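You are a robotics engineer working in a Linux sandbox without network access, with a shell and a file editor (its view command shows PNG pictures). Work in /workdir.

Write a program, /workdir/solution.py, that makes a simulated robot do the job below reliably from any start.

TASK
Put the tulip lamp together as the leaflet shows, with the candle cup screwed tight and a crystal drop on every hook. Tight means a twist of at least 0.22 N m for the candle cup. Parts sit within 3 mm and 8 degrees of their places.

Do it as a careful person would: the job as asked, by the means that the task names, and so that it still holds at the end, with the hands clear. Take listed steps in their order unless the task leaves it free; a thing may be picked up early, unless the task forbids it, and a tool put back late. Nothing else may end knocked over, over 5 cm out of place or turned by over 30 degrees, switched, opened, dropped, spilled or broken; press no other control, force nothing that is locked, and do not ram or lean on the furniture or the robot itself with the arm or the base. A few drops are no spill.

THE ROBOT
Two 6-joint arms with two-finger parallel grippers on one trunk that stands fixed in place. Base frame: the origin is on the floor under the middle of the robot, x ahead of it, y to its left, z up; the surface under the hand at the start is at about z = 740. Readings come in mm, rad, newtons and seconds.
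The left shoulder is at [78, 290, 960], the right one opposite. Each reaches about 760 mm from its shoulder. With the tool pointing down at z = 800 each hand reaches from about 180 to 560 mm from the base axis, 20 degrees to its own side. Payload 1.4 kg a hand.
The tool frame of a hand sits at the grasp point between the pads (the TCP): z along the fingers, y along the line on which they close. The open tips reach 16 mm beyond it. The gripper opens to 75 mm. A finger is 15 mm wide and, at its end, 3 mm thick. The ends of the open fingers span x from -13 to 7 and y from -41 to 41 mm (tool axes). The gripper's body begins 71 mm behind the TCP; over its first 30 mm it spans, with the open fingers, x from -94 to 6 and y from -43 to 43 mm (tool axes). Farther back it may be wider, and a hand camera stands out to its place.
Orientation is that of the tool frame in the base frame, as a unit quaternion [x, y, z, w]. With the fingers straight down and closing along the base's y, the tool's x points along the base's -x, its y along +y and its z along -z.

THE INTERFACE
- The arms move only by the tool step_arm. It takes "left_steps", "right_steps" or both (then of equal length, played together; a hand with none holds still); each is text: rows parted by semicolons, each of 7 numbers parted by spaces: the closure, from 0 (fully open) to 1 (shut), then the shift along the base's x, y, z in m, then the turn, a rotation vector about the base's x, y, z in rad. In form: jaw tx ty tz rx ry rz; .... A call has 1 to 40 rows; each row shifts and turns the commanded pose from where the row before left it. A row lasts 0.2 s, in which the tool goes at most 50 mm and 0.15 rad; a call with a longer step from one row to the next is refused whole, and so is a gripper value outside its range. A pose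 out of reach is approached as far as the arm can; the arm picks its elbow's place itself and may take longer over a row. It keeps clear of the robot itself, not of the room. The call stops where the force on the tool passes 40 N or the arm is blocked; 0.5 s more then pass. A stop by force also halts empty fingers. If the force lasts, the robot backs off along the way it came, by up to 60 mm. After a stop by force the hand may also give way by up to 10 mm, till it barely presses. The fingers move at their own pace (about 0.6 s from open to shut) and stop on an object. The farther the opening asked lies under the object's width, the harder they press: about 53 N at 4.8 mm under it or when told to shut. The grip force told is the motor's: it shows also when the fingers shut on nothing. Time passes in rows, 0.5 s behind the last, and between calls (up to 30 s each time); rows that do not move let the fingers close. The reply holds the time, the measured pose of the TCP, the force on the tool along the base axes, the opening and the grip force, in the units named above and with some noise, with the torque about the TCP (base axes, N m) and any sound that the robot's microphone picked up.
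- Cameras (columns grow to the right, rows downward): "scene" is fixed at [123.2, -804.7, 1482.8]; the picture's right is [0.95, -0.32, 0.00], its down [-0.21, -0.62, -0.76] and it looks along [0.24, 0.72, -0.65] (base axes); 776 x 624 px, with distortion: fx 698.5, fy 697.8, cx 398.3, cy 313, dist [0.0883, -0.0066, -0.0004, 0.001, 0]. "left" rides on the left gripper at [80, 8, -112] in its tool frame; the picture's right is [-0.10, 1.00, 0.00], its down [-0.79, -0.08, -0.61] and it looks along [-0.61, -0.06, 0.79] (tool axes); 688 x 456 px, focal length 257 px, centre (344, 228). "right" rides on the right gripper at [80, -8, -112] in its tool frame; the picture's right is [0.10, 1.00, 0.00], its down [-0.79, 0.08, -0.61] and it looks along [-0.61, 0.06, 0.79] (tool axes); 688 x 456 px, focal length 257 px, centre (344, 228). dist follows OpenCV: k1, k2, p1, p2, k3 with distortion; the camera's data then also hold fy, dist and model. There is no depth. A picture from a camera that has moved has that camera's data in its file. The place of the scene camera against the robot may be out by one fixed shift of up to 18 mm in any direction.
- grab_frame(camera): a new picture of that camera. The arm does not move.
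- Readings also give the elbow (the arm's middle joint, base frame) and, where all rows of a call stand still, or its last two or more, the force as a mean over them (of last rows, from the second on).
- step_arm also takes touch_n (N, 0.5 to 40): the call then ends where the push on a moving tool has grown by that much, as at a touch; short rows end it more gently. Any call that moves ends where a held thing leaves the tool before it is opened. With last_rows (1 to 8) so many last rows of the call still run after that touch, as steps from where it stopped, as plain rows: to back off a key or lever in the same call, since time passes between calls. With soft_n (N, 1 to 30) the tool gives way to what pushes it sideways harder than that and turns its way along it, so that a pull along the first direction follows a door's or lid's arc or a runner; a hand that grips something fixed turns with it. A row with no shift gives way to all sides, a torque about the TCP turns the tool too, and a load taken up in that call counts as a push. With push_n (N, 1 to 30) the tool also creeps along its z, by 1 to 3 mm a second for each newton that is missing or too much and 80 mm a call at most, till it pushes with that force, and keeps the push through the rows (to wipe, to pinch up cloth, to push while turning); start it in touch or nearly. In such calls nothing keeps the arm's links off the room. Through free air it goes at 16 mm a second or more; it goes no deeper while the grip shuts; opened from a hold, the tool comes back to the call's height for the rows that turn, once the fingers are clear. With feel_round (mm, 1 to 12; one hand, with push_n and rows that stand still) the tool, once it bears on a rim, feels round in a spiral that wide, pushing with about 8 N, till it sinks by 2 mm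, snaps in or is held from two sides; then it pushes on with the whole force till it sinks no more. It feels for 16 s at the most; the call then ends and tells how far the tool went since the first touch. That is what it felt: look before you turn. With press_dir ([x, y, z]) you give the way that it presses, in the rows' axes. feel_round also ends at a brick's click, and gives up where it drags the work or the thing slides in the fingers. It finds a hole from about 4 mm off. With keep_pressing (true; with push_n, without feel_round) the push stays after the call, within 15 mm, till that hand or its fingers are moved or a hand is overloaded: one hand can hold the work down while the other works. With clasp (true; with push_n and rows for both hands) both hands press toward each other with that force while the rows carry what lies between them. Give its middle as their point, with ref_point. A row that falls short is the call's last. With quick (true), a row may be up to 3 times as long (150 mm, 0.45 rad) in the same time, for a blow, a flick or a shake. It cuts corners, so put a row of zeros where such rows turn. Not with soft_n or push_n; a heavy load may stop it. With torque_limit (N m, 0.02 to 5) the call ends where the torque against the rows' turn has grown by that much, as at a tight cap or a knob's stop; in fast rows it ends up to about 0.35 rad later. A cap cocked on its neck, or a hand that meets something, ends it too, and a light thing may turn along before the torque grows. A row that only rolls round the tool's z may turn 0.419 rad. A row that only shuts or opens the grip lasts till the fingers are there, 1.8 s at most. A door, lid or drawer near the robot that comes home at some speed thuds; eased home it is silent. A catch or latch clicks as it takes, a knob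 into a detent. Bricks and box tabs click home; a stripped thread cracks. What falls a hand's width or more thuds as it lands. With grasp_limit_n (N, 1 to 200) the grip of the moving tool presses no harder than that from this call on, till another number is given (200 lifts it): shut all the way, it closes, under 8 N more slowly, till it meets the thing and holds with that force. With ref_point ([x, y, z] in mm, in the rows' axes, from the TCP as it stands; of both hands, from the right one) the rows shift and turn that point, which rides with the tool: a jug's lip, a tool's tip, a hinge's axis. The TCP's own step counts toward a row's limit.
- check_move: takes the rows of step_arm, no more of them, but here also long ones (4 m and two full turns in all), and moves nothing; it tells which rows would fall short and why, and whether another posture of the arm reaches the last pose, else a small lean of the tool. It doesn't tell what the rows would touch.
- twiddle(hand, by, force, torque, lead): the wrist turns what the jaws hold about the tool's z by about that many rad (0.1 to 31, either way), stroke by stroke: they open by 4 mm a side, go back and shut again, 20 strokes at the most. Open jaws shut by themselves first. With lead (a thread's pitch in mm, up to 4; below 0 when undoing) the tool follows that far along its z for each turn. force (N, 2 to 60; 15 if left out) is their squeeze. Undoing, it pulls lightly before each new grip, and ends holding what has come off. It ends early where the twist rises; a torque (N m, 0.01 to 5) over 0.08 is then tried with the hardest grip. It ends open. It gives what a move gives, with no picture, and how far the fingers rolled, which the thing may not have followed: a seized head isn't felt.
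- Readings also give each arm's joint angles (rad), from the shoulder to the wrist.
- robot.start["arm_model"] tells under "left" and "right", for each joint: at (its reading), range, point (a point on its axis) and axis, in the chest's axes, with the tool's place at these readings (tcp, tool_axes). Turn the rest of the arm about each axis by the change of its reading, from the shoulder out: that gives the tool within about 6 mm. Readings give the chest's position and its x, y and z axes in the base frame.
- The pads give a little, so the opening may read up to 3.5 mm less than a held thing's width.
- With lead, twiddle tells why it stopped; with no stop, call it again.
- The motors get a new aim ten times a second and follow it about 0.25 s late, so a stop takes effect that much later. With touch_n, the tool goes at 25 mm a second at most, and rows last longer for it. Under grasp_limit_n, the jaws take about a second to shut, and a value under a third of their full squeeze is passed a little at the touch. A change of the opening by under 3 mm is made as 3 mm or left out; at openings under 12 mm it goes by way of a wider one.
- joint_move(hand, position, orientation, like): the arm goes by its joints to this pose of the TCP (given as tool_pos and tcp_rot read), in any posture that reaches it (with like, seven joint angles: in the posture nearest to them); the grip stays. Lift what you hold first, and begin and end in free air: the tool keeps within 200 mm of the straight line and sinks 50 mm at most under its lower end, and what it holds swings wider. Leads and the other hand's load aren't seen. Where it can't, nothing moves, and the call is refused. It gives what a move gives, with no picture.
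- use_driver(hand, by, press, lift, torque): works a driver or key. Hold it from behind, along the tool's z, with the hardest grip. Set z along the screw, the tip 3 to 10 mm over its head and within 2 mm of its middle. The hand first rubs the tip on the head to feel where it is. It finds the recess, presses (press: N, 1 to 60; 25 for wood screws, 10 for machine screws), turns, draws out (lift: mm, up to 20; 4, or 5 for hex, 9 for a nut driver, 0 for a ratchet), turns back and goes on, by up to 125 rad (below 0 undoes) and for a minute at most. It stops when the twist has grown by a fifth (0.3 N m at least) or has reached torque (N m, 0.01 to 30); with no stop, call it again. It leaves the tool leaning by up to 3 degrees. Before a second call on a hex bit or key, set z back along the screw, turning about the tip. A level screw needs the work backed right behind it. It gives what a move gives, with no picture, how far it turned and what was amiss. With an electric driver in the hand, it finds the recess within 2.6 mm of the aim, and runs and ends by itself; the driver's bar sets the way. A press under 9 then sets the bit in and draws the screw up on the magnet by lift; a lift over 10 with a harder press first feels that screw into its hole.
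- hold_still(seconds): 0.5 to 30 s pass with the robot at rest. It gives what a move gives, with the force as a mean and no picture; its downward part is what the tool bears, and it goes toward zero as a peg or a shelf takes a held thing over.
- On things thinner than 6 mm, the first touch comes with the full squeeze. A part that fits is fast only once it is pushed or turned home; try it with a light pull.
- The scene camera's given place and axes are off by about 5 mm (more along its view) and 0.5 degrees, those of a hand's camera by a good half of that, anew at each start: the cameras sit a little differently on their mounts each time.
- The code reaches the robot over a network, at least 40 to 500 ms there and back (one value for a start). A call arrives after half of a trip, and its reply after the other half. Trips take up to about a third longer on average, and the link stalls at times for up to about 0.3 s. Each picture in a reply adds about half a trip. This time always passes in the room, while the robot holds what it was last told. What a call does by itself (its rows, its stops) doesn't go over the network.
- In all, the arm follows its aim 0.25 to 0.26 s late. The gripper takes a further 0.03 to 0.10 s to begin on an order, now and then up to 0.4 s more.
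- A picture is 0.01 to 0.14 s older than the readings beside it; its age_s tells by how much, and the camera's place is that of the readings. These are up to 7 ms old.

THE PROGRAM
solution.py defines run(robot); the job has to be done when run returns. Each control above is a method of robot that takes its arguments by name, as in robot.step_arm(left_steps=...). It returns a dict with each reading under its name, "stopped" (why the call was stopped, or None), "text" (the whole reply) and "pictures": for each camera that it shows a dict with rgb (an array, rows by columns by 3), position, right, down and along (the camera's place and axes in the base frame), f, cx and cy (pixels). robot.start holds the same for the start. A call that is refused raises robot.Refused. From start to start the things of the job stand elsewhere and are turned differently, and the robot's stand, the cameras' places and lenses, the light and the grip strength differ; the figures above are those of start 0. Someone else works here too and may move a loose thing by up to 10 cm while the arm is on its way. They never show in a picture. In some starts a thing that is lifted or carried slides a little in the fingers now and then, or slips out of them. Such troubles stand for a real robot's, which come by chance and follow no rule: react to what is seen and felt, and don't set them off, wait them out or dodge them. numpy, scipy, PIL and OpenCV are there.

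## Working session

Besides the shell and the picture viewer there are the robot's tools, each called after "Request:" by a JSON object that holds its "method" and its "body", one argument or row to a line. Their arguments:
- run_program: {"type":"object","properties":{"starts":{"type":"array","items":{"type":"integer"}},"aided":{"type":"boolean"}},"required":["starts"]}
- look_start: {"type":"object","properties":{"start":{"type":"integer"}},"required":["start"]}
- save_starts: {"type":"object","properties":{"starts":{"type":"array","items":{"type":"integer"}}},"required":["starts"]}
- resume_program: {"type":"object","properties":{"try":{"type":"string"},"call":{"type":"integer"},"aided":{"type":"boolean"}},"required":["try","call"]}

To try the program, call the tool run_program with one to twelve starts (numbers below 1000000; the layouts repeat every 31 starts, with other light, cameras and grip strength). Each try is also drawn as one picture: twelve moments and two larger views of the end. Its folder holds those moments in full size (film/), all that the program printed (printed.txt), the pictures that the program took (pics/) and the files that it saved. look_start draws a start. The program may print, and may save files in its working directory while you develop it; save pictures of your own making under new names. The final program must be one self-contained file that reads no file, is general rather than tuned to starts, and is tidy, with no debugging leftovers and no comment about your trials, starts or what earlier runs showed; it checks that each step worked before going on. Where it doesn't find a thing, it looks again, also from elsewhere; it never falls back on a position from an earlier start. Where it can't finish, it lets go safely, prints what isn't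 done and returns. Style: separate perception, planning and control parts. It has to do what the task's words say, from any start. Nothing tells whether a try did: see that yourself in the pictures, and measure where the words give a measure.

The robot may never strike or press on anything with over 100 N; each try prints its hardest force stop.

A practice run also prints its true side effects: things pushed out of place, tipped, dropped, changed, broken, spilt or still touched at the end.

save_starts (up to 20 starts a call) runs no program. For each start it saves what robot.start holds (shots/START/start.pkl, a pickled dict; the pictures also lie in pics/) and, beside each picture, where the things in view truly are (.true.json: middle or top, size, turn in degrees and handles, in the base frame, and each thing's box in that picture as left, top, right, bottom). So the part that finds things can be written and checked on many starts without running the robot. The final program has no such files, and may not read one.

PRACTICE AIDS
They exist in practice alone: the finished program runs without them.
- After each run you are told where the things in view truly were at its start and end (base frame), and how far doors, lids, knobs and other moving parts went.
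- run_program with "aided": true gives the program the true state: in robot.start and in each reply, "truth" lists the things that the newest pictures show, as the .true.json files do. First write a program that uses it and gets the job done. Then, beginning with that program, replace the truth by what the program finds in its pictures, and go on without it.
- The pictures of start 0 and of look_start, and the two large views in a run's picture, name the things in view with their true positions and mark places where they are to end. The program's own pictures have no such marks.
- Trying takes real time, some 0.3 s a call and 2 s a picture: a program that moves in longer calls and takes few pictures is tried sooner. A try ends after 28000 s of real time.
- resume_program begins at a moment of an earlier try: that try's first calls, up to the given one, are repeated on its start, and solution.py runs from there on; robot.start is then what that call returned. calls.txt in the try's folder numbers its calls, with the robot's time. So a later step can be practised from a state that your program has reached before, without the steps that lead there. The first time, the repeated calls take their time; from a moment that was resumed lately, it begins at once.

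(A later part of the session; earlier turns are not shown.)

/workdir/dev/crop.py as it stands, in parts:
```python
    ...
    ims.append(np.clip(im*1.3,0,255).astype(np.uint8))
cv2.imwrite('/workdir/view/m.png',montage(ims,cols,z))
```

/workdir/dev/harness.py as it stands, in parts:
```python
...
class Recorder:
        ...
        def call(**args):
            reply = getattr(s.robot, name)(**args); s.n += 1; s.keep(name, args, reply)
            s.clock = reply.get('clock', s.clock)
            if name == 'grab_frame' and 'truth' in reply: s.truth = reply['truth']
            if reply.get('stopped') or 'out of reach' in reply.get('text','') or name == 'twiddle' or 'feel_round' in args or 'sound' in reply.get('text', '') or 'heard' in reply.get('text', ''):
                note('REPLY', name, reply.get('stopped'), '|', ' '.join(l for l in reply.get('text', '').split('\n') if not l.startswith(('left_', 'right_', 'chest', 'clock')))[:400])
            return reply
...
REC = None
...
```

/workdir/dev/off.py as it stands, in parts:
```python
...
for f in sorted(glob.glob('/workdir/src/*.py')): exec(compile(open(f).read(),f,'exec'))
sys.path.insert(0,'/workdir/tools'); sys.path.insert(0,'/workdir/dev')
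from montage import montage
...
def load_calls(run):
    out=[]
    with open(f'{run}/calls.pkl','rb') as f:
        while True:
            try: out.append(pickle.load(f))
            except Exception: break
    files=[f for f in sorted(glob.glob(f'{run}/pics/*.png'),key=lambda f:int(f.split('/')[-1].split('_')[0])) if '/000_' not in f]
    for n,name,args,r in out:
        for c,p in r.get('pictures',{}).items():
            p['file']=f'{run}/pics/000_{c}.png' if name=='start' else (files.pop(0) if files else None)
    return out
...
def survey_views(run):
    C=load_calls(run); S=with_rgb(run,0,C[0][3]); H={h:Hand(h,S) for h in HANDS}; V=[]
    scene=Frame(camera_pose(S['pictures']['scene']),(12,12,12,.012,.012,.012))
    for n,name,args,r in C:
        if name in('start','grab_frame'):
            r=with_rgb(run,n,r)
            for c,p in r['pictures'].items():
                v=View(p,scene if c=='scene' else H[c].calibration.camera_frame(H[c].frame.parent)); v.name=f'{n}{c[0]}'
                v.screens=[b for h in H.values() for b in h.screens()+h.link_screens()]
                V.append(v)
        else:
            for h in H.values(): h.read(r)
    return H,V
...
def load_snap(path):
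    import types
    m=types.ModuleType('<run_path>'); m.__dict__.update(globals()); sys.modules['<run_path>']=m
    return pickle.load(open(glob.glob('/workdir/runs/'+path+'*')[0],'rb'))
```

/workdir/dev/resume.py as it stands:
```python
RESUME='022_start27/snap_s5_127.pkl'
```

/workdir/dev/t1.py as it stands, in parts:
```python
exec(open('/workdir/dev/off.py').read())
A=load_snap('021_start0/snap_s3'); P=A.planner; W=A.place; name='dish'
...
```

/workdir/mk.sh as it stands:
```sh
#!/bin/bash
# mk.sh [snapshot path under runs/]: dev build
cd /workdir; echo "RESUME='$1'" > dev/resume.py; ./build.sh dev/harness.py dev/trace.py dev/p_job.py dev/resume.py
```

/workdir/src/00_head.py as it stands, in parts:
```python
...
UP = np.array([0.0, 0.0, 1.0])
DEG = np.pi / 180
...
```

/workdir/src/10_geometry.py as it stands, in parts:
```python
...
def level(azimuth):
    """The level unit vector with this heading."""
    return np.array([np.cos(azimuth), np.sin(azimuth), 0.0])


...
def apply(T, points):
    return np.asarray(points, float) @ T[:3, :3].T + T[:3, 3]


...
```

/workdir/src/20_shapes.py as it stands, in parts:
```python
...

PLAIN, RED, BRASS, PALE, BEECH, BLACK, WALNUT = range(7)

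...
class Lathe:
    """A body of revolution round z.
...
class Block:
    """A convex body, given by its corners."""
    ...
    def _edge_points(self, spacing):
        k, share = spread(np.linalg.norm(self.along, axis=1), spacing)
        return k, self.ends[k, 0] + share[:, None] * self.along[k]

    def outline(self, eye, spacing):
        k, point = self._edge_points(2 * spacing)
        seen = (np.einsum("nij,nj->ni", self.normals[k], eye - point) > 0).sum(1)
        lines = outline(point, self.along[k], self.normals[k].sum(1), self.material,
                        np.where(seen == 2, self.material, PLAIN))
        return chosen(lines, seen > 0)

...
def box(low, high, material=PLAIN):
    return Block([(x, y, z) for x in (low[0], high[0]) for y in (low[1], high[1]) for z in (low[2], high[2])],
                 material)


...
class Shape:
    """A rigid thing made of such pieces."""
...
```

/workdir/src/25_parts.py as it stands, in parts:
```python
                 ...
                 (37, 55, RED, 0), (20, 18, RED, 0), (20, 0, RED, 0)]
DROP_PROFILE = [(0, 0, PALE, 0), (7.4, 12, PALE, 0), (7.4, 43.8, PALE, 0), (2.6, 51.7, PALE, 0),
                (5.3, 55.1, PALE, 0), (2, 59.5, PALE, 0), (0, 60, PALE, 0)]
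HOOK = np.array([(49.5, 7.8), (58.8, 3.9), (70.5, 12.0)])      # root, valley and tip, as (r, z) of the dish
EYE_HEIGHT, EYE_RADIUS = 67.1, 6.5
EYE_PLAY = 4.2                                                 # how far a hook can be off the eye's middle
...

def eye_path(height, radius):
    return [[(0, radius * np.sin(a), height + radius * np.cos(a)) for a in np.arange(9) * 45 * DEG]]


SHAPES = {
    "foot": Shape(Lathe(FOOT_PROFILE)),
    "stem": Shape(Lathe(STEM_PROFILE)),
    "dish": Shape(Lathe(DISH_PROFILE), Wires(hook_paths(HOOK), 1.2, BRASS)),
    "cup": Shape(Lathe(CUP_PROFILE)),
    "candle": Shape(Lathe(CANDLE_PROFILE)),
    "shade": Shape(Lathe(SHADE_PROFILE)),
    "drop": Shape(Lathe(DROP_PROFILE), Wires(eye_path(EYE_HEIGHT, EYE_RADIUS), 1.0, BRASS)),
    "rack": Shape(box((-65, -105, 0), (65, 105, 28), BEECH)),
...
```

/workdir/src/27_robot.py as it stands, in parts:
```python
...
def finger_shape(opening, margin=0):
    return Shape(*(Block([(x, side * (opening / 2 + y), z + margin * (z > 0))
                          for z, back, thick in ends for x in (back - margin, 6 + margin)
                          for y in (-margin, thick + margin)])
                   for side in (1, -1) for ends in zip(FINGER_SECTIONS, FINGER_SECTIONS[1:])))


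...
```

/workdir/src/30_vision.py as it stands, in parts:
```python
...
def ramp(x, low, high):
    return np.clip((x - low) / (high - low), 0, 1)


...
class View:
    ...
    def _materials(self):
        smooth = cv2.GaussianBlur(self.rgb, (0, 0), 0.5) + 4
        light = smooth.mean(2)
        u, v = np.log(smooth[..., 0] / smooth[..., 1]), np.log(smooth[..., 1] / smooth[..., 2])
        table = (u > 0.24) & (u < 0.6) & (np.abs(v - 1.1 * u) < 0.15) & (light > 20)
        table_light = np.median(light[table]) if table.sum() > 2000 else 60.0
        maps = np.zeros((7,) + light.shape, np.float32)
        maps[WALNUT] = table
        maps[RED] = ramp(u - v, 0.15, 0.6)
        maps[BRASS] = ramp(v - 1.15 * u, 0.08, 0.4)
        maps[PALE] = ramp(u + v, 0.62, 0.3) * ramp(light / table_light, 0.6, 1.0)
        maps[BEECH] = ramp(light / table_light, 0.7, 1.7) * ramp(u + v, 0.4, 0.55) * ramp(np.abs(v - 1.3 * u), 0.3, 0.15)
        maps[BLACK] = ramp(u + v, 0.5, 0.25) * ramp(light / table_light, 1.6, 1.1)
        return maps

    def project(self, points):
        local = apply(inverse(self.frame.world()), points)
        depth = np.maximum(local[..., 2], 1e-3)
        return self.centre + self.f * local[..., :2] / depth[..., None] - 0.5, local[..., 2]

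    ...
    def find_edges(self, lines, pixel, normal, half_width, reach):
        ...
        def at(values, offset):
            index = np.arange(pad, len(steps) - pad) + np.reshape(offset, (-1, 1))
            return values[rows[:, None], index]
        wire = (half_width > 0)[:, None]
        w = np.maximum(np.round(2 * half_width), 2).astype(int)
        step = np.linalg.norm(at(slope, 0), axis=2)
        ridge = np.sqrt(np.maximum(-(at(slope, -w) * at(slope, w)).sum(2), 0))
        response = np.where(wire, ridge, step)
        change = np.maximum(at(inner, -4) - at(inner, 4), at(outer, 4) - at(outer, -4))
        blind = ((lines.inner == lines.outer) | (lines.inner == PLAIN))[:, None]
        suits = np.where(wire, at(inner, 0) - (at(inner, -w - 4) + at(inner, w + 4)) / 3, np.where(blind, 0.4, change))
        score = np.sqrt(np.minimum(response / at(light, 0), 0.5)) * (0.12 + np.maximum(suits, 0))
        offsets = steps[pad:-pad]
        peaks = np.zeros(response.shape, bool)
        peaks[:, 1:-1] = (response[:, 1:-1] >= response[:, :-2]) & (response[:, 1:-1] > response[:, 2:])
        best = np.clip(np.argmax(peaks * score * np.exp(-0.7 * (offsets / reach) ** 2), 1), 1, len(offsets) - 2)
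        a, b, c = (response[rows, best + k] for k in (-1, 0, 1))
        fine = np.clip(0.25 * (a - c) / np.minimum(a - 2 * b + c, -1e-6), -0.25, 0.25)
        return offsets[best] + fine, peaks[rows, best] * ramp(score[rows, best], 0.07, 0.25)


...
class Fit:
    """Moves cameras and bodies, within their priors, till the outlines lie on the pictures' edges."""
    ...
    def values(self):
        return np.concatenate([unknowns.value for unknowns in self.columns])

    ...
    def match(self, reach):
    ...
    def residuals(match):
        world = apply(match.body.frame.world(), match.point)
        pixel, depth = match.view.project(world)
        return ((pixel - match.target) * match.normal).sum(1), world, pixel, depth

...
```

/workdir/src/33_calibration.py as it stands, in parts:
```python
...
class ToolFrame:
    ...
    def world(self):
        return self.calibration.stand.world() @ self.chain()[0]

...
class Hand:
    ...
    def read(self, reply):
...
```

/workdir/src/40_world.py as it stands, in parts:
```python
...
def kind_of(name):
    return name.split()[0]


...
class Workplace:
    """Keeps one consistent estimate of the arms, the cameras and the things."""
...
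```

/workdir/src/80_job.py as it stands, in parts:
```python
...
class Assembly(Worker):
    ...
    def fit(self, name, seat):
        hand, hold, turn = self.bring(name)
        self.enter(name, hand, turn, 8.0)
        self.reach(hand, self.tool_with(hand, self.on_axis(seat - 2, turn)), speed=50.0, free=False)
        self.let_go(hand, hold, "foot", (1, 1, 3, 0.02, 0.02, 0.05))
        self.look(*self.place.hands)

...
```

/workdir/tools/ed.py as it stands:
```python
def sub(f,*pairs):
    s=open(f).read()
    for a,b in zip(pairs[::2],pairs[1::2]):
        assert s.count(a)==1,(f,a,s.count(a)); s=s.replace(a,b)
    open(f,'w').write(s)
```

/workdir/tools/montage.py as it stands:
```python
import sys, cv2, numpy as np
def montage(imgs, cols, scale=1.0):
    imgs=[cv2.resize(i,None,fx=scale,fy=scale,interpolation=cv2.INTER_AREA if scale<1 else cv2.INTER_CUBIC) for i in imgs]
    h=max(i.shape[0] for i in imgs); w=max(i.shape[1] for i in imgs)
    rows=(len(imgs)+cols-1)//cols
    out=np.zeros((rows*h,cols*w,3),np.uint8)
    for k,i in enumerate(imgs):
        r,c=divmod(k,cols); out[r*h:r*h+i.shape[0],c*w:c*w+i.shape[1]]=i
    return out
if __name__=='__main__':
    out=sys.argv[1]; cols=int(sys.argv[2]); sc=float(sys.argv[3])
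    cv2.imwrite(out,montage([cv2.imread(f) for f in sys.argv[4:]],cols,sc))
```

```bash
cd /workdir && cat >> dev/trace.py <<'E'
def _refine(self,views,*a,f=Workplace.refine,**k):
    r=f(self,views,*a,**k); B=list(self.things.values()); fit=Fit(views,B); fit.match(2); out=[]
    for v in views:
        pts=[(m.body.name,fit.residuals(m)[2].astype(np.float32),(m.strength>0.3)&(np.abs(fit.residuals(m)[0])<1.2)) for m in fit.matches if m.view is v]
        out.append((getattr(v,'call',0),pts,{n:v.project(apply(b.frame.world(),b.shape.middle))[0] for n,b in self.things.items()}))
    pickle.dump(out,_OV); _OV.flush(); return r
_OV=open('overlays.pkl','wb')
Workplace.refine=_refine
def _view(self,*a,f=Workplace.view,**k):
    v=f(self,*a,**k); v.call=REC.n; return v
Workplace.view=_view
E
cat > dev/ov.py <<'E'
"ov.py run zoom cols call[,thing,radius][,raw]... -> view/m.png with the fitted outlines"
exec(open('/workdir/dev/off.py').read())
run=glob.glob('/workdir/runs/'+sys.argv[1]+'*')[0]; C={n:r for n,_,_,r in load_calls(run)}; ims=[]; z=float(sys.argv[2]); O={}
with open(run+'/overlays.pkl','rb') as f:
    while True:
        try: O.update({c:(p,m) for c,p,m in pickle.load(f)})
        except Exception: break
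for a in sys.argv[4:]:
    n,*box=a.split(','); n=int(n); c,p=next(iter(C[n]['pictures'].items())); im=np.clip(cv2.imread(p['file'])*1.3,0,255).astype(np.uint8)
    im=cv2.resize(im,None,fx=z,fy=z,interpolation=cv2.INTER_CUBIC)
    if n in O and 'raw' not in box:
        for name,px,ok in O[n][0]:
            for q,g in zip((px+.5)*z-.5,ok): cv2.circle(im,(int(round(q[0])),int(round(q[1]))),int(z>2.5),(0,255,0) if g else (255,80,0),-1)
    if box and box[0]!='raw':
        x,y=(O[n][1][box[0].replace('_',' ')]+.5)*z; r=int(int(box[1])*z); im=cv2.getRectSubPix(im,(2*r,2*r),(float(x),float(y)))
    im=np.ascontiguousarray(im[::-1,::-1] if c!='scene' else im); cv2.putText(im,f'{n}{c[0]}',(4,16),0,.5,(0,255,255)); ims.append(im)
cv2.imwrite('/workdir/view/m.png',montage(ims,int(sys.argv[3]),1))
E
ls runs/023_start27/snap*; ./mk.sh 023_start27/snap_s6_177.pkl; ls runs/023_start27/pics | head -3
```

```text
runs/023_start27/snap_s5_127.pkl
runs/023_start27/snap_s6_177.pkl
2332 solution.py
154_right.json
154_right.png
157_left.json
```

Request:
{"method": "resume_program", "body": {
  "try": "023_start27",
  "call": 177,
  "aided": true
}}

```text
start 27: the program ran to its end; ended at 410 s after 20 calls; force stops 0; side effects: none; picture: runs/024_start27/film.png
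truly, at the start (base frame, mm): lamp foot middle [483.0, 5.0, 816.0], turned 88.0 degrees; lamp stem middle [467.0, 171.0, 790.0], turned -31.0 degrees; drip dish middle [301.0, 69.0, 747.0], turned 39.0 degrees; crystal drop middle [480.0, -137.0, 782.0], turned -30.0 degrees; crystal drop middle [444.0, -197.0, 782.0], turned -30.0 degrees; crystal drop middle [409.0, -257.0, 782.0], turned -30.0 degrees; crystal drop middle [540.0, -172.0, 782.0], turned -30.0 degrees; crystal drop middle [505.0, -232.0, 782.0], turned -30.0 degrees; crystal drop middle [469.0, -293.0, 782.0], turned -30.0 degrees; stub candle middle [269.0, 395.0, 780.0], turned -68.0 degrees; tulip shade middle [645.0, 373.0, 801.0], turned 77.0 degrees; candle cup middle [353.0, 223.0, 760.0], turned 93.0 degrees; prism rack middle [475.0, -215.0, 754.0], turned -120.0 degrees; candle block middle [410.0, 440.0, 752.0], turned -90.0 degrees
truly, at the end (base frame, mm): lamp foot middle [431.0, 88.0, 816.0], turned -84.0 degrees; lamp stem middle [431.0, 88.0, 820.0], turned 155.0 degrees; drip dish middle [431.0, 88.0, 877.0], turned -111.0 degrees; crystal drop middle [480.0, -137.0, 782.0], turned -30.0 degrees; crystal drop middle [444.0, -197.0, 782.0], turned -30.0 degrees; crystal drop middle [409.0, -257.0, 782.0], turned -30.0 degrees; crystal drop middle [540.0, -172.0, 782.0], turned -30.0 degrees; crystal drop middle [505.0, -232.0, 782.0], turned -30.0 degrees; crystal drop middle [469.0, -293.0, 782.0], turned -30.0 degrees; stub candle middle [269.0, 395.0, 780.0], turned -68.0 degrees; tulip shade middle [645.0, 373.0, 801.0], turned 77.0 degrees; candle cup middle [431.0, 88.0, 900.0], turned -70.0 degrees; prism rack middle [475.0, -215.0, 754.0], turned -120.0 degrees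; leaflet middle [773.0, -201.0, 873.0], turned -92.0 degrees; candle block middle [410.0, 440.0, 752.0], turned -90.0 degrees
```

```bash
cd /workdir && ls runs/024_start27/pics | tr '\n' ' '; python3 dev/ov.py 024_start27 3.5 2 180,drop_6,90,raw 180,drop_6,90
```

```text
217_right.json 217_right.png 221_right.json 221_right.png 225_right.json 225_right.png 229_right.json 229_right.png 234_right.json 234_right.png 
```

View /workdir/view/m.png

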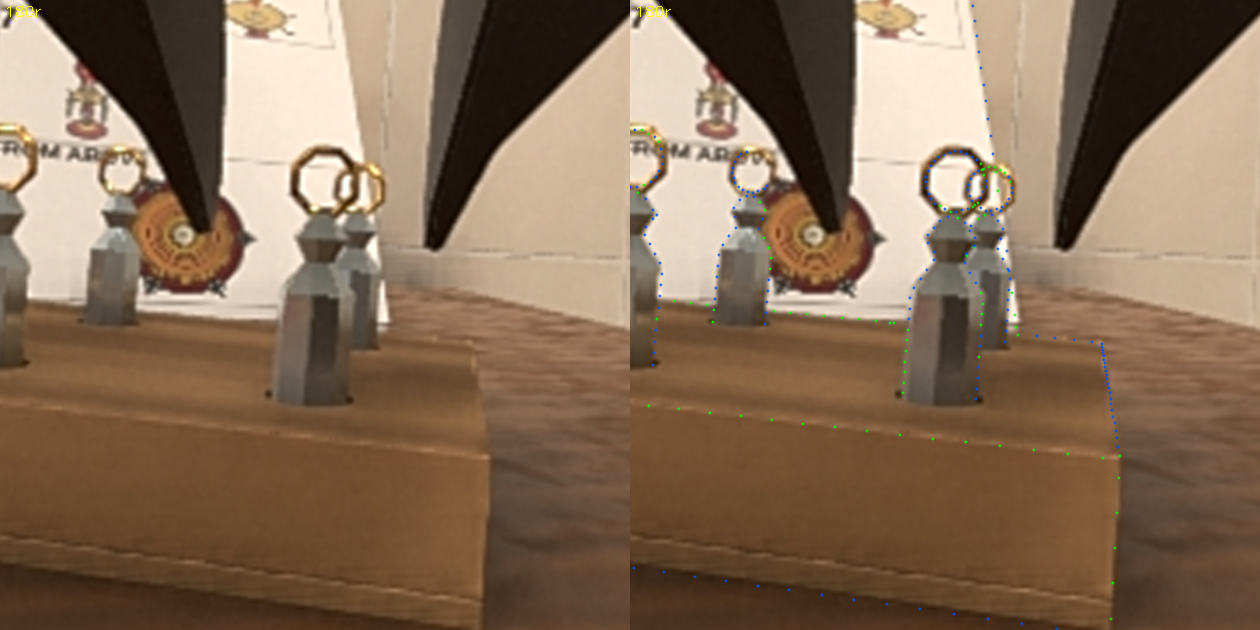

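```bash
cd /workdir && cat > /tmp/e.py <<'E'
import sys; sys.path.insert(0,'/workdir/tools')
from ed import sub
sub('src/20_shapes.py','PLAIN, RED, BRASS, PALE, BEECH, BLACK, WALNUT = range(7)','PLAIN, RED, BRASS, PALE, GLASS, BEECH, BLACK, WALNUT = range(8)')
s=open('src/25_parts.py').read(); a=s.index('DROP_PROFILE ='); b=s.index('HOOK =')
open('src/25_parts.py','w').write(s[:a]+s[a:b].replace('PALE','GLASS')+s[b:])
sub('src/30_vision.py','maps = np.zeros((7,) + light.shape, np.float32)','maps = np.zeros((WALNUT + 1,) + light.shape, np.float32)',
'''        maps[BEECH] =''','''        maps[GLASS] = ramp(u + v, 0.55, 0.15)
        maps[BEECH] =''',
'''        score = np.sqrt(np.minimum(response / at(light, 0), 0.5)) * (0.12 + np.maximum(suits, 0))
''','''        mirrors = wire | (lines.inner == GLASS)[:, None]        # these take on any colour
        score = np.sqrt(np.minimum(response / at(light, 0), 0.5)) * (np.where(mirrors, 0.33, 0.12) + np.maximum(suits, 0))
''')
E
python3 /tmp/e.py && ./mk.sh 023_start27/snap_s6_177.pkl
```

```text
2334 solution.py
```

Request:
{"method": "resume_program", "body": {
  "try": "023_start27",
  "call": 177,
  "aided": true
}}

```text
start 27: the program ran to its end; ended at 395 s after 9 calls; force stops 0; side effects: ll prism is still touched; picture: runs/025_start27/film.png
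truly, at the start (base frame, mm): lamp foot middle [483.0, 5.0, 816.0], turned 88.0 degrees; lamp stem middle [467.0, 171.0, 790.0], turned -31.0 degrees; drip dish middle [301.0, 69.0, 747.0], turned 39.0 degrees; crystal drop middle [480.0, -137.0, 782.0], turned -30.0 degrees; crystal drop middle [444.0, -197.0, 782.0], turned -30.0 degrees; crystal drop middle [409.0, -257.0, 782.0], turned -30.0 degrees; crystal drop middle [540.0, -172.0, 782.0], turned -30.0 degrees; crystal drop middle [505.0, -232.0, 782.0], turned -30.0 degrees; crystal drop middle [469.0, -293.0, 782.0], turned -30.0 degrees; stub candle middle [269.0, 395.0, 780.0], turned -68.0 degrees; tulip shade middle [645.0, 373.0, 801.0], turned 77.0 degrees; candle cup middle [353.0, 223.0, 760.0], turned 93.0 degrees; prism rack middle [475.0, -215.0, 754.0], turned -120.0 degrees; candle block middle [410.0, 440.0, 752.0], turned -90.0 degrees
truly, at the end (base frame, mm): lamp foot middle [431.0, 88.0, 816.0], turned -84.0 degrees; lamp stem middle [431.0, 88.0, 820.0], turned 155.0 degrees; drip dish middle [431.0, 88.0, 877.0], turned -111.0 degrees; crystal drop middle [480.0, -137.0, 782.0], turned -30.0 degrees; crystal drop middle [444.0, -197.0, 782.0], turned -30.0 degrees; crystal drop middle [407.0, -258.0, 811.0], turned -30.0 degrees; crystal drop middle [540.0, -172.0, 782.0], turned -30.0 degrees; crystal drop middle [505.0, -232.0, 782.0], turned -30.0 degrees; crystal drop middle [469.0, -293.0, 782.0], turned -30.0 degrees; stub candle middle [269.0, 395.0, 780.0], turned -68.0 degrees; tulip shade middle [645.0, 373.0, 801.0], turned 77.0 degrees; candle cup middle [431.0, 88.0, 900.0], turned -70.0 degrees; prism rack middle [475.0, -215.0, 754.0], turned -120.0 degrees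; leaflet middle [773.0, -201.0, 873.0], turned -92.0 degrees; candle block middle [410.0, 440.0, 752.0], turned -90.0 degrees
```

```bash
cd /workdir && W=230 tools/lg 025_start27 400 | head -60
```

```text
 177     0s    0c hang drop 6
 177     0s    1c  present_hook L drop 6 Hold
 177     0s    1c  pick_up drop 6 
 177     0s    2c   approach drop 6 Pick(right,tilt57 az-26)
 179   385s    2c    follow R miss[-0.3  0.6  0.8] q[ 3 -4  1  3  2  4] bias[1 1 1 1 1 1] load[0 0 0 0] F[ 0 -1 -1] 
 180   385s    3c    look R le:22/77 dr1:32/43 | cup[  0.2  -0.3 139.8] lean0.0 TRUE c[0. 0.] z140.0 t0 ft0
 181   388s    3c    follow R miss[ 0.  -0.5  0. ] q[-1  0  0  0  1 -3] bias[0 1 1 1 1 0] load[0 0 0 0] F[-1  0  1] 
 182   388s    3c    look R ra:62/166 le:6/53 dr1:31/55 | cup[  0.2  -0.3 139.8] lean0.0 TRUE c[0. 0.] z140.0 t0 ft0
 183   390s    3c    follow R miss[ 0.2 -0.5 -0.6] q[-2  2 -2  2 -2 -3] bias[ 0  2  0  1  0 -1] load[0 0 0 0] F[-1  0 -1] 
 183   390s    3c    trim R True 0.56
 185   395s    3c   follow R miss[2.  0.7 2.8] q[ 0 -6 -2 -3  0  0] bias[ 0 -1 -1  0  0 -1] load[ 5  4  2 -1] F[ 0  0 -1] 
 186   395s    3c   look R ra:63/161 le:29/78 dr3:9/12 dr6:30/63 | drop 6 eye r345.8 side103.6 z-27.7 lean1.0 c[ -25.2 -345.6] z34.6 TRUE c[ -24. -346.] z34.0 t1 ft0
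 186   395s    3c   !! pick_up the drop 6 slipped out
 186   395s    3c  !! hang the drop 6 slipped out
 186   395s    3c Traceback (most recent call last):
  File "solution.py", line 2324, in steps
    getattr(A,f)(*a)
  File "solution.py", line 2184, in hang
    hand, hold = self.pick_up(name, lambda hand, hold: put(hand, inverse(hold.tool), hold)[0])
  File "solution.py", line 1929, in pick_up
    raise Trouble(f"the {name} slipped out")
<run_path>.Trouble: the drop 6 slipped out
```

```bash
cd /workdir && python3 dev/ov.py 025_start27 3.5 2 182,drop_6,80 186,drop_6,80; grep jaws runs/025_start27/log.txt
```

```text
 178   380s    2c    jaws R (34,) -> 34.0
 184   392s    3c   jaws R (0, 25) -> 14.5
```

View /workdir/view/m.png

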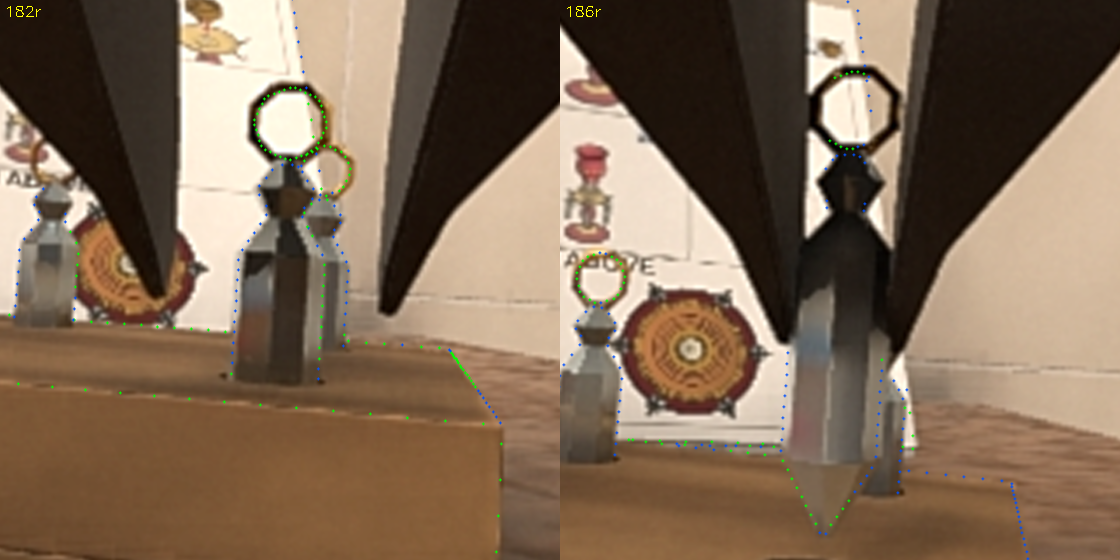

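```bash
cd /workdir && python3 -c "
import json
for t in json.load(open('shots/27/pics/000_scene.true.json'))['things']:
    if t['name'] in ('crystal drop','drip dish','stub candle','tulip shade'): print(t)
" | cut -c1-250 | sed -n '1p;2p;8,10p'; cat dev/t_refine.py | head -60; python3 dev/ov.py 025_start27 8 2 182,drop_6,62,raw 186,drop_6,70,raw
```

```text
{'name': 'drip dish', 'centre': [301.0, 69.0, 747.0], 'size': [142.0, 125.0, 14.0], 'yaw': 39.0, 'tilt': 0, 'foot_top_z': [740.0, 754.0], 'box': [323, 343, 388, 407]}
{'name': 'crystal drop', 'centre': [480.0, -137.0, 782.0], 'size': [16.0, 16.0, 74.0], 'yaw': -30.0, 'tilt': 0, 'foot_top_z': [745.0, 819.0], 'box': [490, 406, 502, 421]}
{'name': 'stub candle', 'centre': [269.0, 395.0, 780.0], 'size': [20.0, 20.0, 80.0], 'yaw': -68.0, 'tilt': 0, 'foot_top_z': [740.0, 820.0], 'box': [262, 237, 278, 263]}
{'name': 'tulip shade', 'centre': [645.0, 373.0, 801.0], 'size': [88.0, 84.0, 122.0], 'yaw': 77.0, 'tilt': 0, 'foot_top_z': [740.0, 862.0], 'box': [408, 141, 451, 202]}
exec(open('/workdir/dev/off.py').read())
C=[c for c in pickle.load(open('dev/cams.pkl','rb')) if c['frac']>0.3 and c['tag'] not in('step','jaw','open')]
logs={}
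for c in C:
    if c['run'] not in logs:
        L=pickle.load(open(f"runs/{c['run']}/log.pkl",'rb')); logs[c['run']]=L['log'] if isinstance(L,dict) else L
C=[c for k,c in enumerate(C) if c['run'][:3]=='004' or k%2==0]
P={n:np.array(globals()[n.upper()+'_PROFILE'],float) for n in ('foot','stem','dish','cup','candle','shade','drop')}
P0={n:p.copy() for n,p in P.items()}
hook=HOOK.copy(); eye=np.array([EYE_HEIGHT,EYE_RADIUS])
for it in range(4):
    S={n:Shape(Lathe(p)) for n,p in P.items()}
    S['dish']=Shape(Lathe(P['dish']),Wires(hook_paths(hook),1.2,BRASS)); S['drop']=Shape(Lathe(P['drop']),Wires(eye_path(*eye),1.,BRASS))
    S['rack']=SHAPES['rack']; S['block']=SHAPES['block']
    H={n:np.zeros((2*len(p),)*2) for n,p in P.items()}; G={n:np.zeros(2*len(p)) for n,p in P.items()}
    H['hook']=np.zeros((6,6)); G['hook']=np.zeros(6); H['eye']=np.zeros((2,2)); G['eye']=np.zeros(2); lob=[]; sup={}
    for c in C:
        v=prep(logs[c['run']][c['i']]); v.frame.mean=c['T']
        bodies=[Body(n,S[n],Frame(T,(.5,.5,0,0,0,.005) if n!='drop' else (.7,.7,0,.01,.01,.01))) for n,T in c['tr']]
        f=Fit([v],bodies).run((4,3)); c['T']=v.frame.world()
        for m in f.matches:
            n=m.body.name
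            a=sup.setdefault(n,[0,0]); a[0]+=f.support(m.body)[0]; a[1]+=len(m.point)
            if n not in P: continue
            e,W,px,dep=f.residuals(m); T=m.body.frame.world()
            rad=unit(m.point*[1,1,0]); rz=np.c_[np.hypot(*m.point[:,:2].T),m.point[:,2]]
            der=lambda d:((v.project(W+0.01*d@T[:3,:3].T)[0]-px)*m.normal).sum(1)*100
            dr,dz=der(rad),der(UP+0*rad); w=m.strength/(1+(e/1.5)**2)**2*np.minimum(1,(250/dep)**2)
            def acc(key,poly,sel):
                A=poly[:-1]; Dv=np.diff(poly,axis=0); o=rz[sel,None]-A
                sh=np.clip((o*Dv).sum(2)/(Dv**2).sum(1),0,1); k=np.linalg.norm(o-sh[...,None]*Dv,axis=2).argmin(1); i=np.arange(len(k)); sh=sh[i,k]
                J=np.zeros((len(k),2*len(poly)))
                J[i,2*k]=dr[sel]*(1-sh); J[i,2*k+1]=dz[sel]*(1-sh); J[i,2*k+2]=dr[sel]*sh; J[i,2*k+3]=dz[sel]*sh
                H[key]+=J.T*w[sel]@J; G[key]+=J.T@(w[sel]*e[sel])
            wire=np.zeros(len(e),bool)
            if n=='dish':
                wire=rz[:,0]>hook[0,0]+.05; wire&=np.abs(wrap(np.arctan2(m.point[:,1],m.point[:,0]),np.pi/3))<1e-6; acc('hook',hook,wire)
                k=~wire&(rz[:,0]>40); lob.append(np.c_[np.arctan2(m.point[k,1],m.point[k,0]),-e[k]/np.where(abs(dr[k])>.4,dr[k],1e9),m.strength[k]*(abs(dr[k])>.4)])
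            if n=='drop':
                wire=(m.point[:,0]==0)&(m.point[:,2]>60.5); J=np.c_[dz,der(unit(m.point-[0,0,eye[0]]))][wire]
                H['eye']+=J.T*w[wire]@J; G['eye']+=J.T@(w[wire]*e[wire])
            acc(n,P[n][:,:2],~wire)
    for n,p in P.items():
        pr=np.where((P0[n][:,:2]==0).ravel(),1e7,3.)
        d=-np.linalg.solve(H[n]+np.diag(pr),G[n]+pr*(p-P0[n])[:,:2].ravel()); p[:,:2]+=d.reshape(-1,2)
    hook-=np.linalg.solve(H['hook']+np.eye(6)*3,G['hook']+3*(hook-HOOK).ravel()).reshape(-1,2); eye-=np.linalg.solve(H['eye'],G['eye'])
    print(it,{n:round(float(a[0]/a[1]),2) for n,a in sup.items()})
for n,p in P.items(): print(n,' '.join('(%.1f,%.1f)%s'%(r[0],r[1],'' if H[n][2*i,2*i]>30 else '?') for i,r in enumerate(p)))
print(hook,eye)
lob=np.concatenate(lob); b=((lob[:,0]%(np.pi/3))/DEG//3).astype(int); print(np.bincount(b,lob[:,1]*lob[:,2])/np.bincount(b,lob[:,2]))
```

View /workdir/view/m.png

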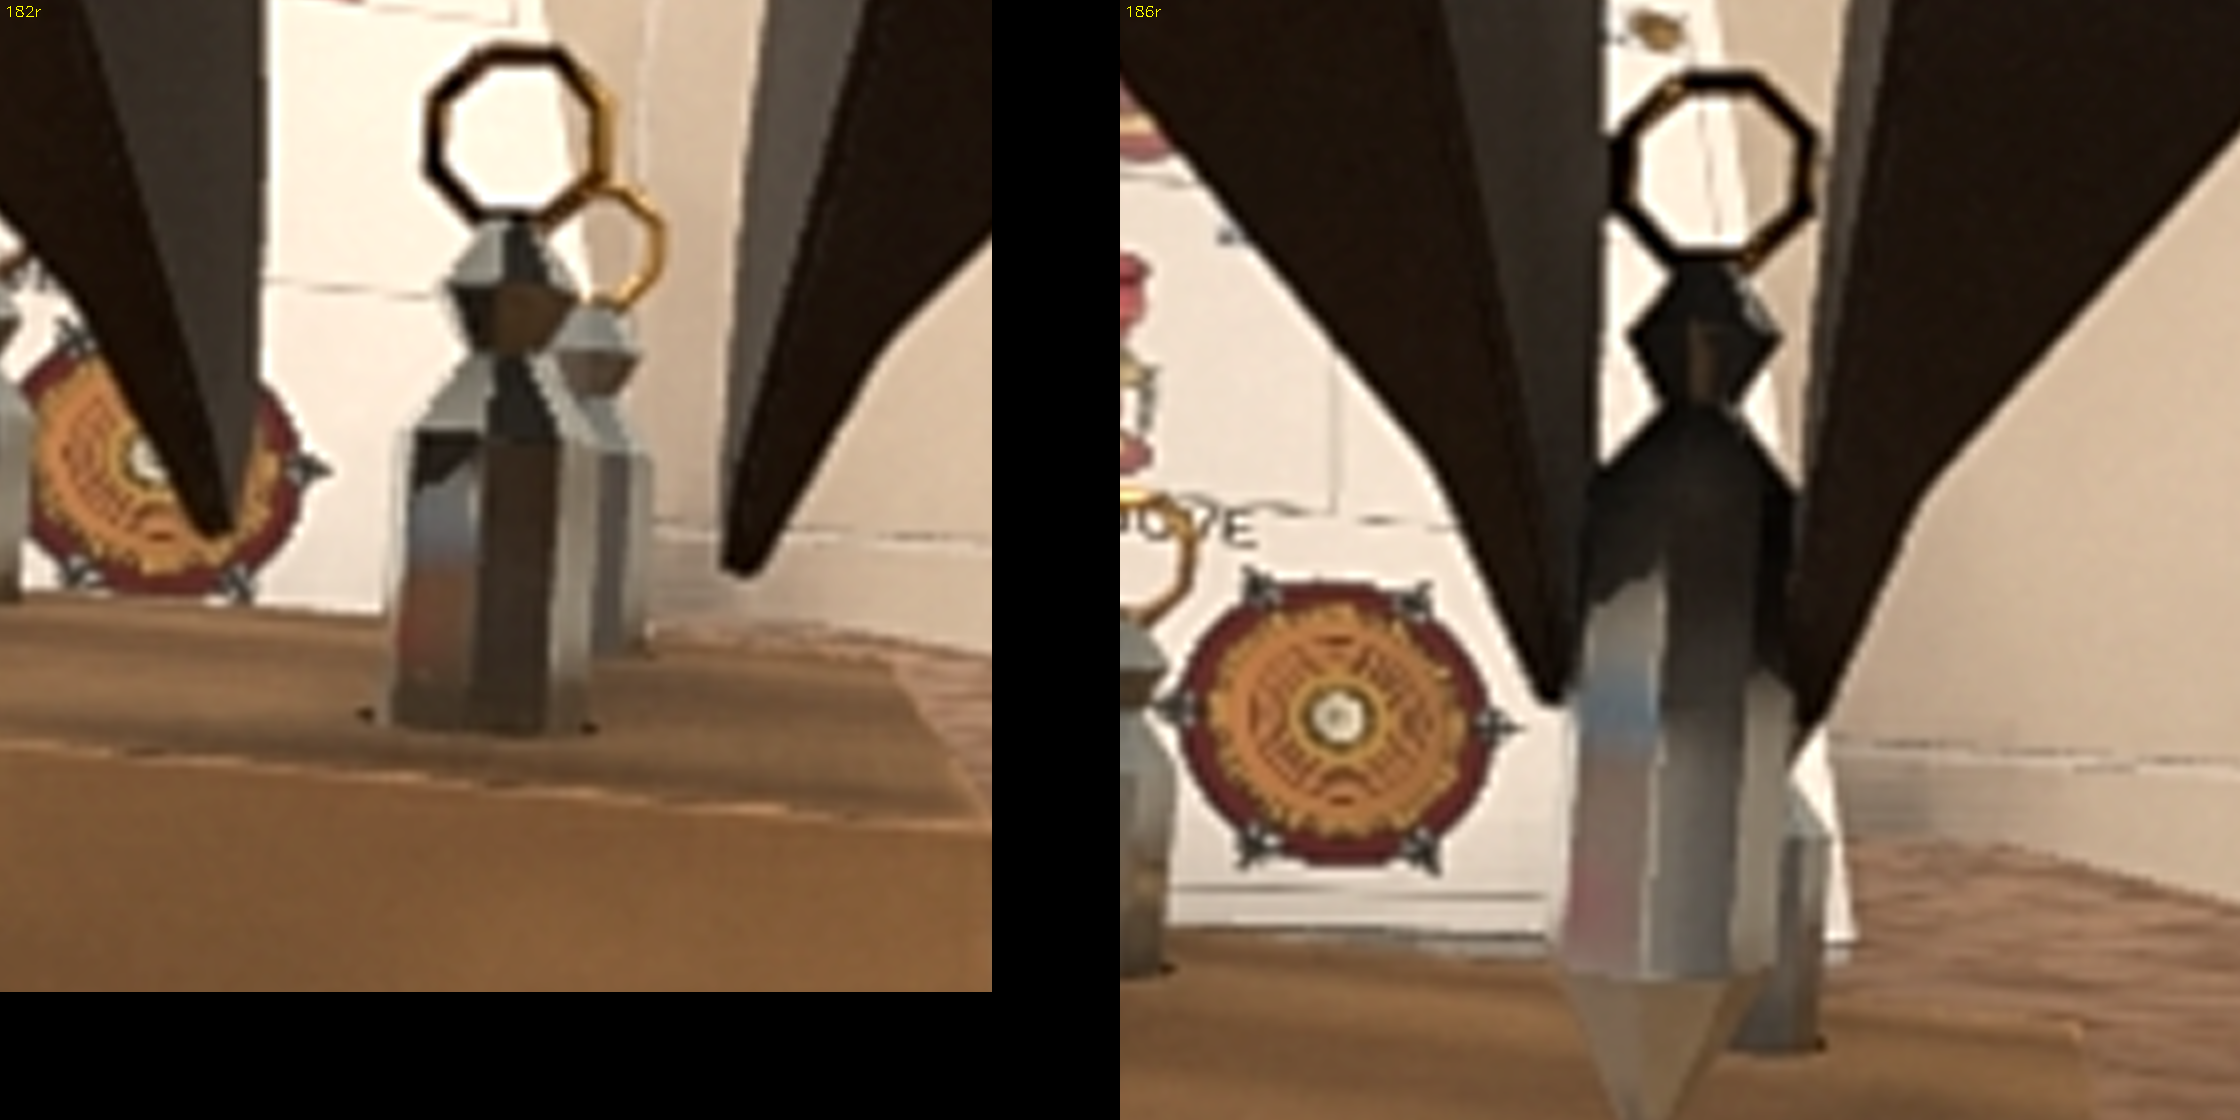

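```bash
cd /workdir && cat > /tmp/e.py <<'E'
import sys; sys.path.insert(0,'/workdir/tools')
from ed import sub
s=open('src/25_parts.py').read(); a=s.index('DROP_PROFILE ='); b=s.index('HOOK =')
open('src/25_parts.py','w').write(s[:a]+'DROP_PROFILES = [[(0, 0), (8, 12), (8, 44), (2.9, 52)], [(2.9, 52), (5.8, 55.5), (2.4, 60)]]     # prism and bead\n'+s[b:])
sub('src/25_parts.py','EYE_HEIGHT, EYE_RADIUS = 67.1, 6.5','EYE_HEIGHT, EYE_RADIUS = 66.8, 7.0',
'for a in np.arange(9) * 45 * DEG]]','for a in (np.arange(9) + 0.5) * 45 * DEG]]',
'''def eye_path(''','''def faceted(profile):
    return Block([level(k * 45 * DEG) * r + UP * z for r, z in profile for k in range(8 if r else 1)], GLASS)


def eye_path(''',
'Shape(Lathe(DROP_PROFILE), Wires','Shape(*map(faceted, DROP_PROFILES), Wires')
sub('src/27_robot.py','for y in (-margin, thick + margin)','for y in (-margin / 3, thick + margin)')
sub('src/20_shapes.py','k, point = self._edge_points(2 * spacing)','k, point = self._edge_points(spacing if self.material == GLASS else 2 * spacing)')
E
python3 /tmp/e.py && ./mk.sh 023_start27/snap_s6_177.pkl && cat >> dev/trace.py <<'E'
def _restore(robot,path,f=restore):
    A=f(robot,path)
    for n,b in A.place.things.items(): b.shape=SHAPES[kind_of(n)]
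    return A
restore=_restore
E
./mk.sh 023_start27/snap_s6_177.pkl
```

```text
2337 solution.py
2342 solution.py
```

Request:
{"method": "resume_program", "body": {
  "try": "023_start27",
  "call": 177,
  "aided": true
}}

```text
start 27: the program ran to its end; ended at 697 s after 165 calls; force stops 0; side effects: none; picture: runs/026_start27/film.png
truly, at the start (base frame, mm): lamp foot middle [483.0, 5.0, 816.0], turned 88.0 degrees; lamp stem middle [467.0, 171.0, 790.0], turned -31.0 degrees; drip dish middle [301.0, 69.0, 747.0], turned 39.0 degrees; crystal drop middle [480.0, -137.0, 782.0], turned -30.0 degrees; crystal drop middle [444.0, -197.0, 782.0], turned -30.0 degrees; crystal drop middle [409.0, -257.0, 782.0], turned -30.0 degrees; crystal drop middle [540.0, -172.0, 782.0], turned -30.0 degrees; crystal drop middle [505.0, -232.0, 782.0], turned -30.0 degrees; crystal drop middle [469.0, -293.0, 782.0], turned -30.0 degrees; stub candle middle [269.0, 395.0, 780.0], turned -68.0 degrees; tulip shade middle [645.0, 373.0, 801.0], turned 77.0 degrees; candle cup middle [353.0, 223.0, 760.0], turned 93.0 degrees; prism rack middle [475.0, -215.0, 754.0], turned -120.0 degrees; candle block middle [410.0, 440.0, 752.0], turned -90.0 degrees
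truly, at the end (base frame, mm): lamp foot middle [437.0, 84.0, 816.0], turned 159.0 degrees; lamp stem middle [437.0, 84.0, 820.0], turned 37.0 degrees; drip dish middle [437.0, 84.0, 877.0], turned 132.0 degrees; crystal drop middle [455.0, 139.0, 839.0], turned -99.0 degrees; crystal drop middle [494.0, 95.0, 839.0], turned -161.0 degrees; crystal drop middle [399.0, 127.0, 839.0], turned -52.0 degrees; crystal drop middle [539.0, -172.0, 782.0], turned -31.0 degrees; crystal drop middle [419.0, 28.0, 839.0], turned 59.0 degrees; crystal drop middle [380.0, 72.0, 839.0], turned 4.0 degrees; stub candle middle [269.0, 395.0, 780.0], turned -68.0 degrees; tulip shade middle [645.0, 373.0, 801.0], turned 77.0 degrees; candle cup middle [437.0, 84.0, 900.0], turned 173.0 degrees; prism rack middle [474.0, -214.0, 754.0], turned -121.0 degrees; leaflet middle [773.0, -201.0, 873.0], turned -92.0 degrees; candle block middle [410.0, 440.0, 752.0], turned -90.0 degrees
```

```bash
cd /workdir && W=230 tools/lg 026_start27 400 | head -60
```

```text
 177     0s    0c hang drop 6
 177     0s    1c  present_hook L drop 6 Hold
 177     0s    1c  pick_up drop 6 
 177     0s    2c   approach drop 6 Pick(right,tilt57 az-26)
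 179   384s    2c    follow R miss[-0.6  0.4  0.4] q[ 2 -4  3  0  0  1] bias[ 0  1  1 -1  0  0] load[0 0 0 0] F[0 0 0] 
 180   384s    3c    look R le:23/75 dr5:76/156 dr6:73/165 | cup[  0.2  -0.3 139.8] lean0.0 TRUE c[0. 0.] z140.0 t0 ft0
 181   388s    3c    follow R miss[-0.4 -1.1 -0.5] q[-1  3  1 -3  4 -1] bias[ 0  2  2 -2  1  0] load[0 0 0 0] F[-1  0  1] 
 182   388s    3c    look R ra:56/168 le:3/53 dr5:81/165 dr6:78/189 | cup[  0.2  -0.3 139.8] lean0.0 TRUE c[0. 0.] z140.0 t0 ft0
 183   390s    3c    follow R miss[0.5 0.2 0.2] q[ 0  0 -3  3 -1 -3] bias[ 0  2  1 -1  1 -1] load[0 0 0 0] F[-1 -1  0] 
 183   390s    3c    trim R True 0.50
 185   395s    3c   follow R miss[2.  0.9 2.5] q[ 0 -5 -3 -2  1  0] bias[ 0  0  0 -1  1 -1] load[ 5  4  2 -1] F[ 0  1 -1] 
 186   395s    3c   look R ra:71/160 le:25/83 dr4:68/151 dr5:74/175 dr6:66/245 | drop 6 eye r347.5 side104.4 z-27.8 lean1.5 c[ -25.3 -346.7] z34.8 TRUE c[ -24. -347.] z34.0 t0 ft0
 186   395s    3c  park L
 187   399s    3c   follow L miss[-1.7  0.5 -0.8] q[-1 -8 10 -4  4 -6] bias[  4 -10  14  -8   1   6] load[0 0 0 0] F[1 0 0] 
 188   404s    3c  follow R miss[ 0.5  0.9 -1. ] q[ 1  6 -5  0  0  4] bias[ 0  2 -2 -1  1  0] load[6 5 3 0] F[-1  0  0] 
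 188   404s    3c  watch R arr [..2]
 189   409s    5c   follow L miss[ 1.  -1.6 -0.6] q[ 8 13 -6 -5 14  7] bias[  6  -5  12 -10   6   8] load[0 0 0 0] F[1 0 0] 
 191   409s    5c  look LR fo:42/452 di:45/224 ca:2/35 dr6:71/295 | drop 6 eye r92.6 side1.7 z15.0 lean1.2 c[-32.5 -87.8] z76.9 TRUE c[-33. -89.] z77.0 t1 ft0
 192   412s    5c  follow R miss[-1.2  0.8 -1.6] q[ 1  4  2 -4 -4  3] bias[ 1  4 -1 -3 -1  1] load[7 5 3 0] F[-1  0  0] 
 194   412s    6c  look LR fo:40/468 di:47/238 ca:3/35 dr6:69/296 | drop 6 eye r78.2 side0.7 z14.7 lean0.1 c[-27.5 -73.5] z76.3 TRUE c[-28. -74.] z77.0 t2 ft0
 195   415s    6c  trim R True 0.37
 196   418s    6c  follow R miss[ 0.1 -0.3 -0.3] q[-1  0 -8 18 -2  0] bias[ 0  4 -4 -1 -4  1] load[7 5 3 0] F[0 0 0] 
 198   418s    7c  look LR fo:39/492 di:47/206 ca:4/34 dr6:70/293 | drop 6 eye r59.2 side0.4 z5.2 lean0.4 c[-21.1 -55.8] z66.7 TRUE c[-21. -56.] z67.0 t2 ft0
 199   421s    7c  follow R miss[-1.7 -0.9 -2. ] q[1 1 5 0 1 3] bias[ 0  4 -4 -1 -4  1] load[7 5 3 0] F[ 0  0 -1] 
 199   421s    7c  let_go R Hold dish [..6]
 202   426s    7c   follow R miss[-1.  -1.6 -0.2] q[ 0 -6  7  0  6  3] bias[ 0  2 -2 -1 -2  2] load[0 0 0 0] F[-1 -1  0] 
 204   426s    8c  look LR fo:40/462 di:37/214 st:65/162 ca:3/35 dr6:79/402 | cup[  0.2  -0.3 140.2] lean0.0 TRUE c[0. 0.] z140.0 t0 ft0 | drop 6 eye r57.9 side1.8 z0.4 lean0.6 c[-19.7 -54.8] z61.8 TRUE c[-20. -55.] z62.0 t0 ft0
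 204   426s    8c hang drop 5
 204   426s    9c  present_hook L drop 5 Hold
 204   426s    9c  pick_up drop 5 
 204   426s   10c   approach drop 5 Pick(left,tilt56 az-36)
 205   430s   10c    park R
 206   435s   10c     follow R miss[-1.  -0.2 -0.2] q[-3 -7  6 -3 -2 -3] bias[-1  0  1 -2 -2  1] load[0 0 0 0] F[-1  0  0] 
 207   438s   10c    follow L miss[ 2.8 -0.4 -3.8] q[ -4  15 -11  -4  -1  -6] bias[  5   0   8 -11   6   8] load[0 0 0 0] F[0 2 0] 
 208   438s   11c    look L ra:52/159 le:23/98 dr4:73/154 dr5:78/159 | drop 6 eye r57.9 side1.8 z0.4 lean0.6 c[-19.7 -54.8] z61.8 TRUE c[-20. -55.] z62.0 t0 ft0
 209   442s   11c    follow L miss[ 3.4  0.6 -1.1] q[ -3   7  -2 -14   7  -9] bias[  4   2   8 -16   8   5] load[0 0 0 0] F[-1  1  0] 
 210   442s   11c    look L ra:69/179 le:22/66 dr4:83/179 dr5:70/179 | drop 6 eye r57.9 side1.8 z0.4 lean0.7 c[-19.7 -54.8] z61.9 TRUE c[-20. -55.] z62.0 t0 ft0
 211   444s   11c    follow L miss[ 1.3  0.6 -1.5] q[-2  4 -1 -6  1 -3] bias[  3   4   7 -16   8   4] load[0 0 0 0] F[0 2 0] 
 212   445s   11c    trim L True 0.72
 214   450s   11c   follow L miss[-0.  -1.9  3.6] q[ 3 -4  0 -5  4  0] bias[  3   2   7 -16   9   4] load[9 6 3 0] F[ 0 -1 -1] 
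 215   450s   11c   look L ra:58/185 le:28/69 dr4:79/188 dr5:71/252 | drop 5 eye r284.8 side118.9 z-28.4 lean1.9 c[  11.5 -284.3] z33.5 TRUE c[  12. -284.] z33.0 t1 ft0
 216   458s   12c  follow L miss[ 0.6 -0.6 -0. ] q[  0   5   1 -10  -2   5] bias[  3   4   8 -19   8   6] load[5 5 2 1] F[-1  1 -1] 
 216   458s   12c  watch L arr [..2]
 217   463s   13c   follow R miss[-0.8 -2.4 -0.8] q[-1 -6  7  4  2  2] bias[-1 -2  3 -1 -2  1] load[0 0 0 0] F[ 0 -1  0] 
 219   463s   13c  look LR fo:47/450 di:48/221 dr5:77/296 dr6:75/324 | drop 5 eye r92.8 side-2.0 z14.1 lean0.6 c[-56.6  73.3] z75.6 TRUE c[-57.  74.] z76.0 t1 ft0
 220   465s   13c  follow L miss[-0.2 -0.8  0. ] q[-2  3  1 -6 -9  3] bias[  3   5   8 -21   5   7] load[5 5 3 0] F[-1  0 -1] 
 222   465s   14c  look LR fo:46/461 di:50/236 dr5:77/294 dr6:73/334 | drop 5 eye r78.6 side-0.8 z12.7 lean0.0 c[-48.4  61.4] z74.4 TRUE c[-49.  61.] z74.0 t1 ft0
 222   465s   14c  trim L True 1.12
 223   469s   14c  follow L miss[-0.4 -1.7 -0.7] q[ 4  5 -2 -1 -1  3] bias[  4   7   7 -22   5   8] load[5 5 3 0] F[-1  1  0] 
 225   469s   14c  look LR fo:44/485 di:48/206 dr5:78/284 dr6:70/335 | drop 5 eye r58.0 side-1.6 z5.0 lean2.9 c[-36.1  46.8] z66.7 TRUE c[-37.  47.] z67.0 t1 ft0
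 226   474s   14c  follow L miss[-1.6  0.7 -2.7] q[  0   7   8 -12   3   6] bias[  4   9  10 -26   6  10] load[5 5 3 0] F[0 0 1] 
 226   474s   14c  let_go L Hold dish [..6]
 229   479s   14c   follow L miss[-0.1  0.8 -0.5] q[  0   1  10 -19   5   0] bias[  4   9  13 -31   7  10] load[0 0 0 0] F[1 1 0] 
 231   479s   15c  look LR fo:46/450 di:44/221 st:70/167 dr5:77/388 dr6:70/295 | drop 6 eye r58.0 side1.4 z0.2 lean0.4 c[-19.8 -54.9] z61.9 TRUE c[-20. -55.] z62.0 t0 ft0
 231   479s   15c hang drop 3
 231   479s   15c  present_hook R drop 3 Hold
 231   479s   15c   turn_lamp 1.05
 231   479s   16c    turning ('left', 'tilt 0 start 365 stroke 60')
 231   479s   16c    get_round_cup L Hold 6.37
 231   479s   16c     approach cup Pick(left,tilt0 az5)
```

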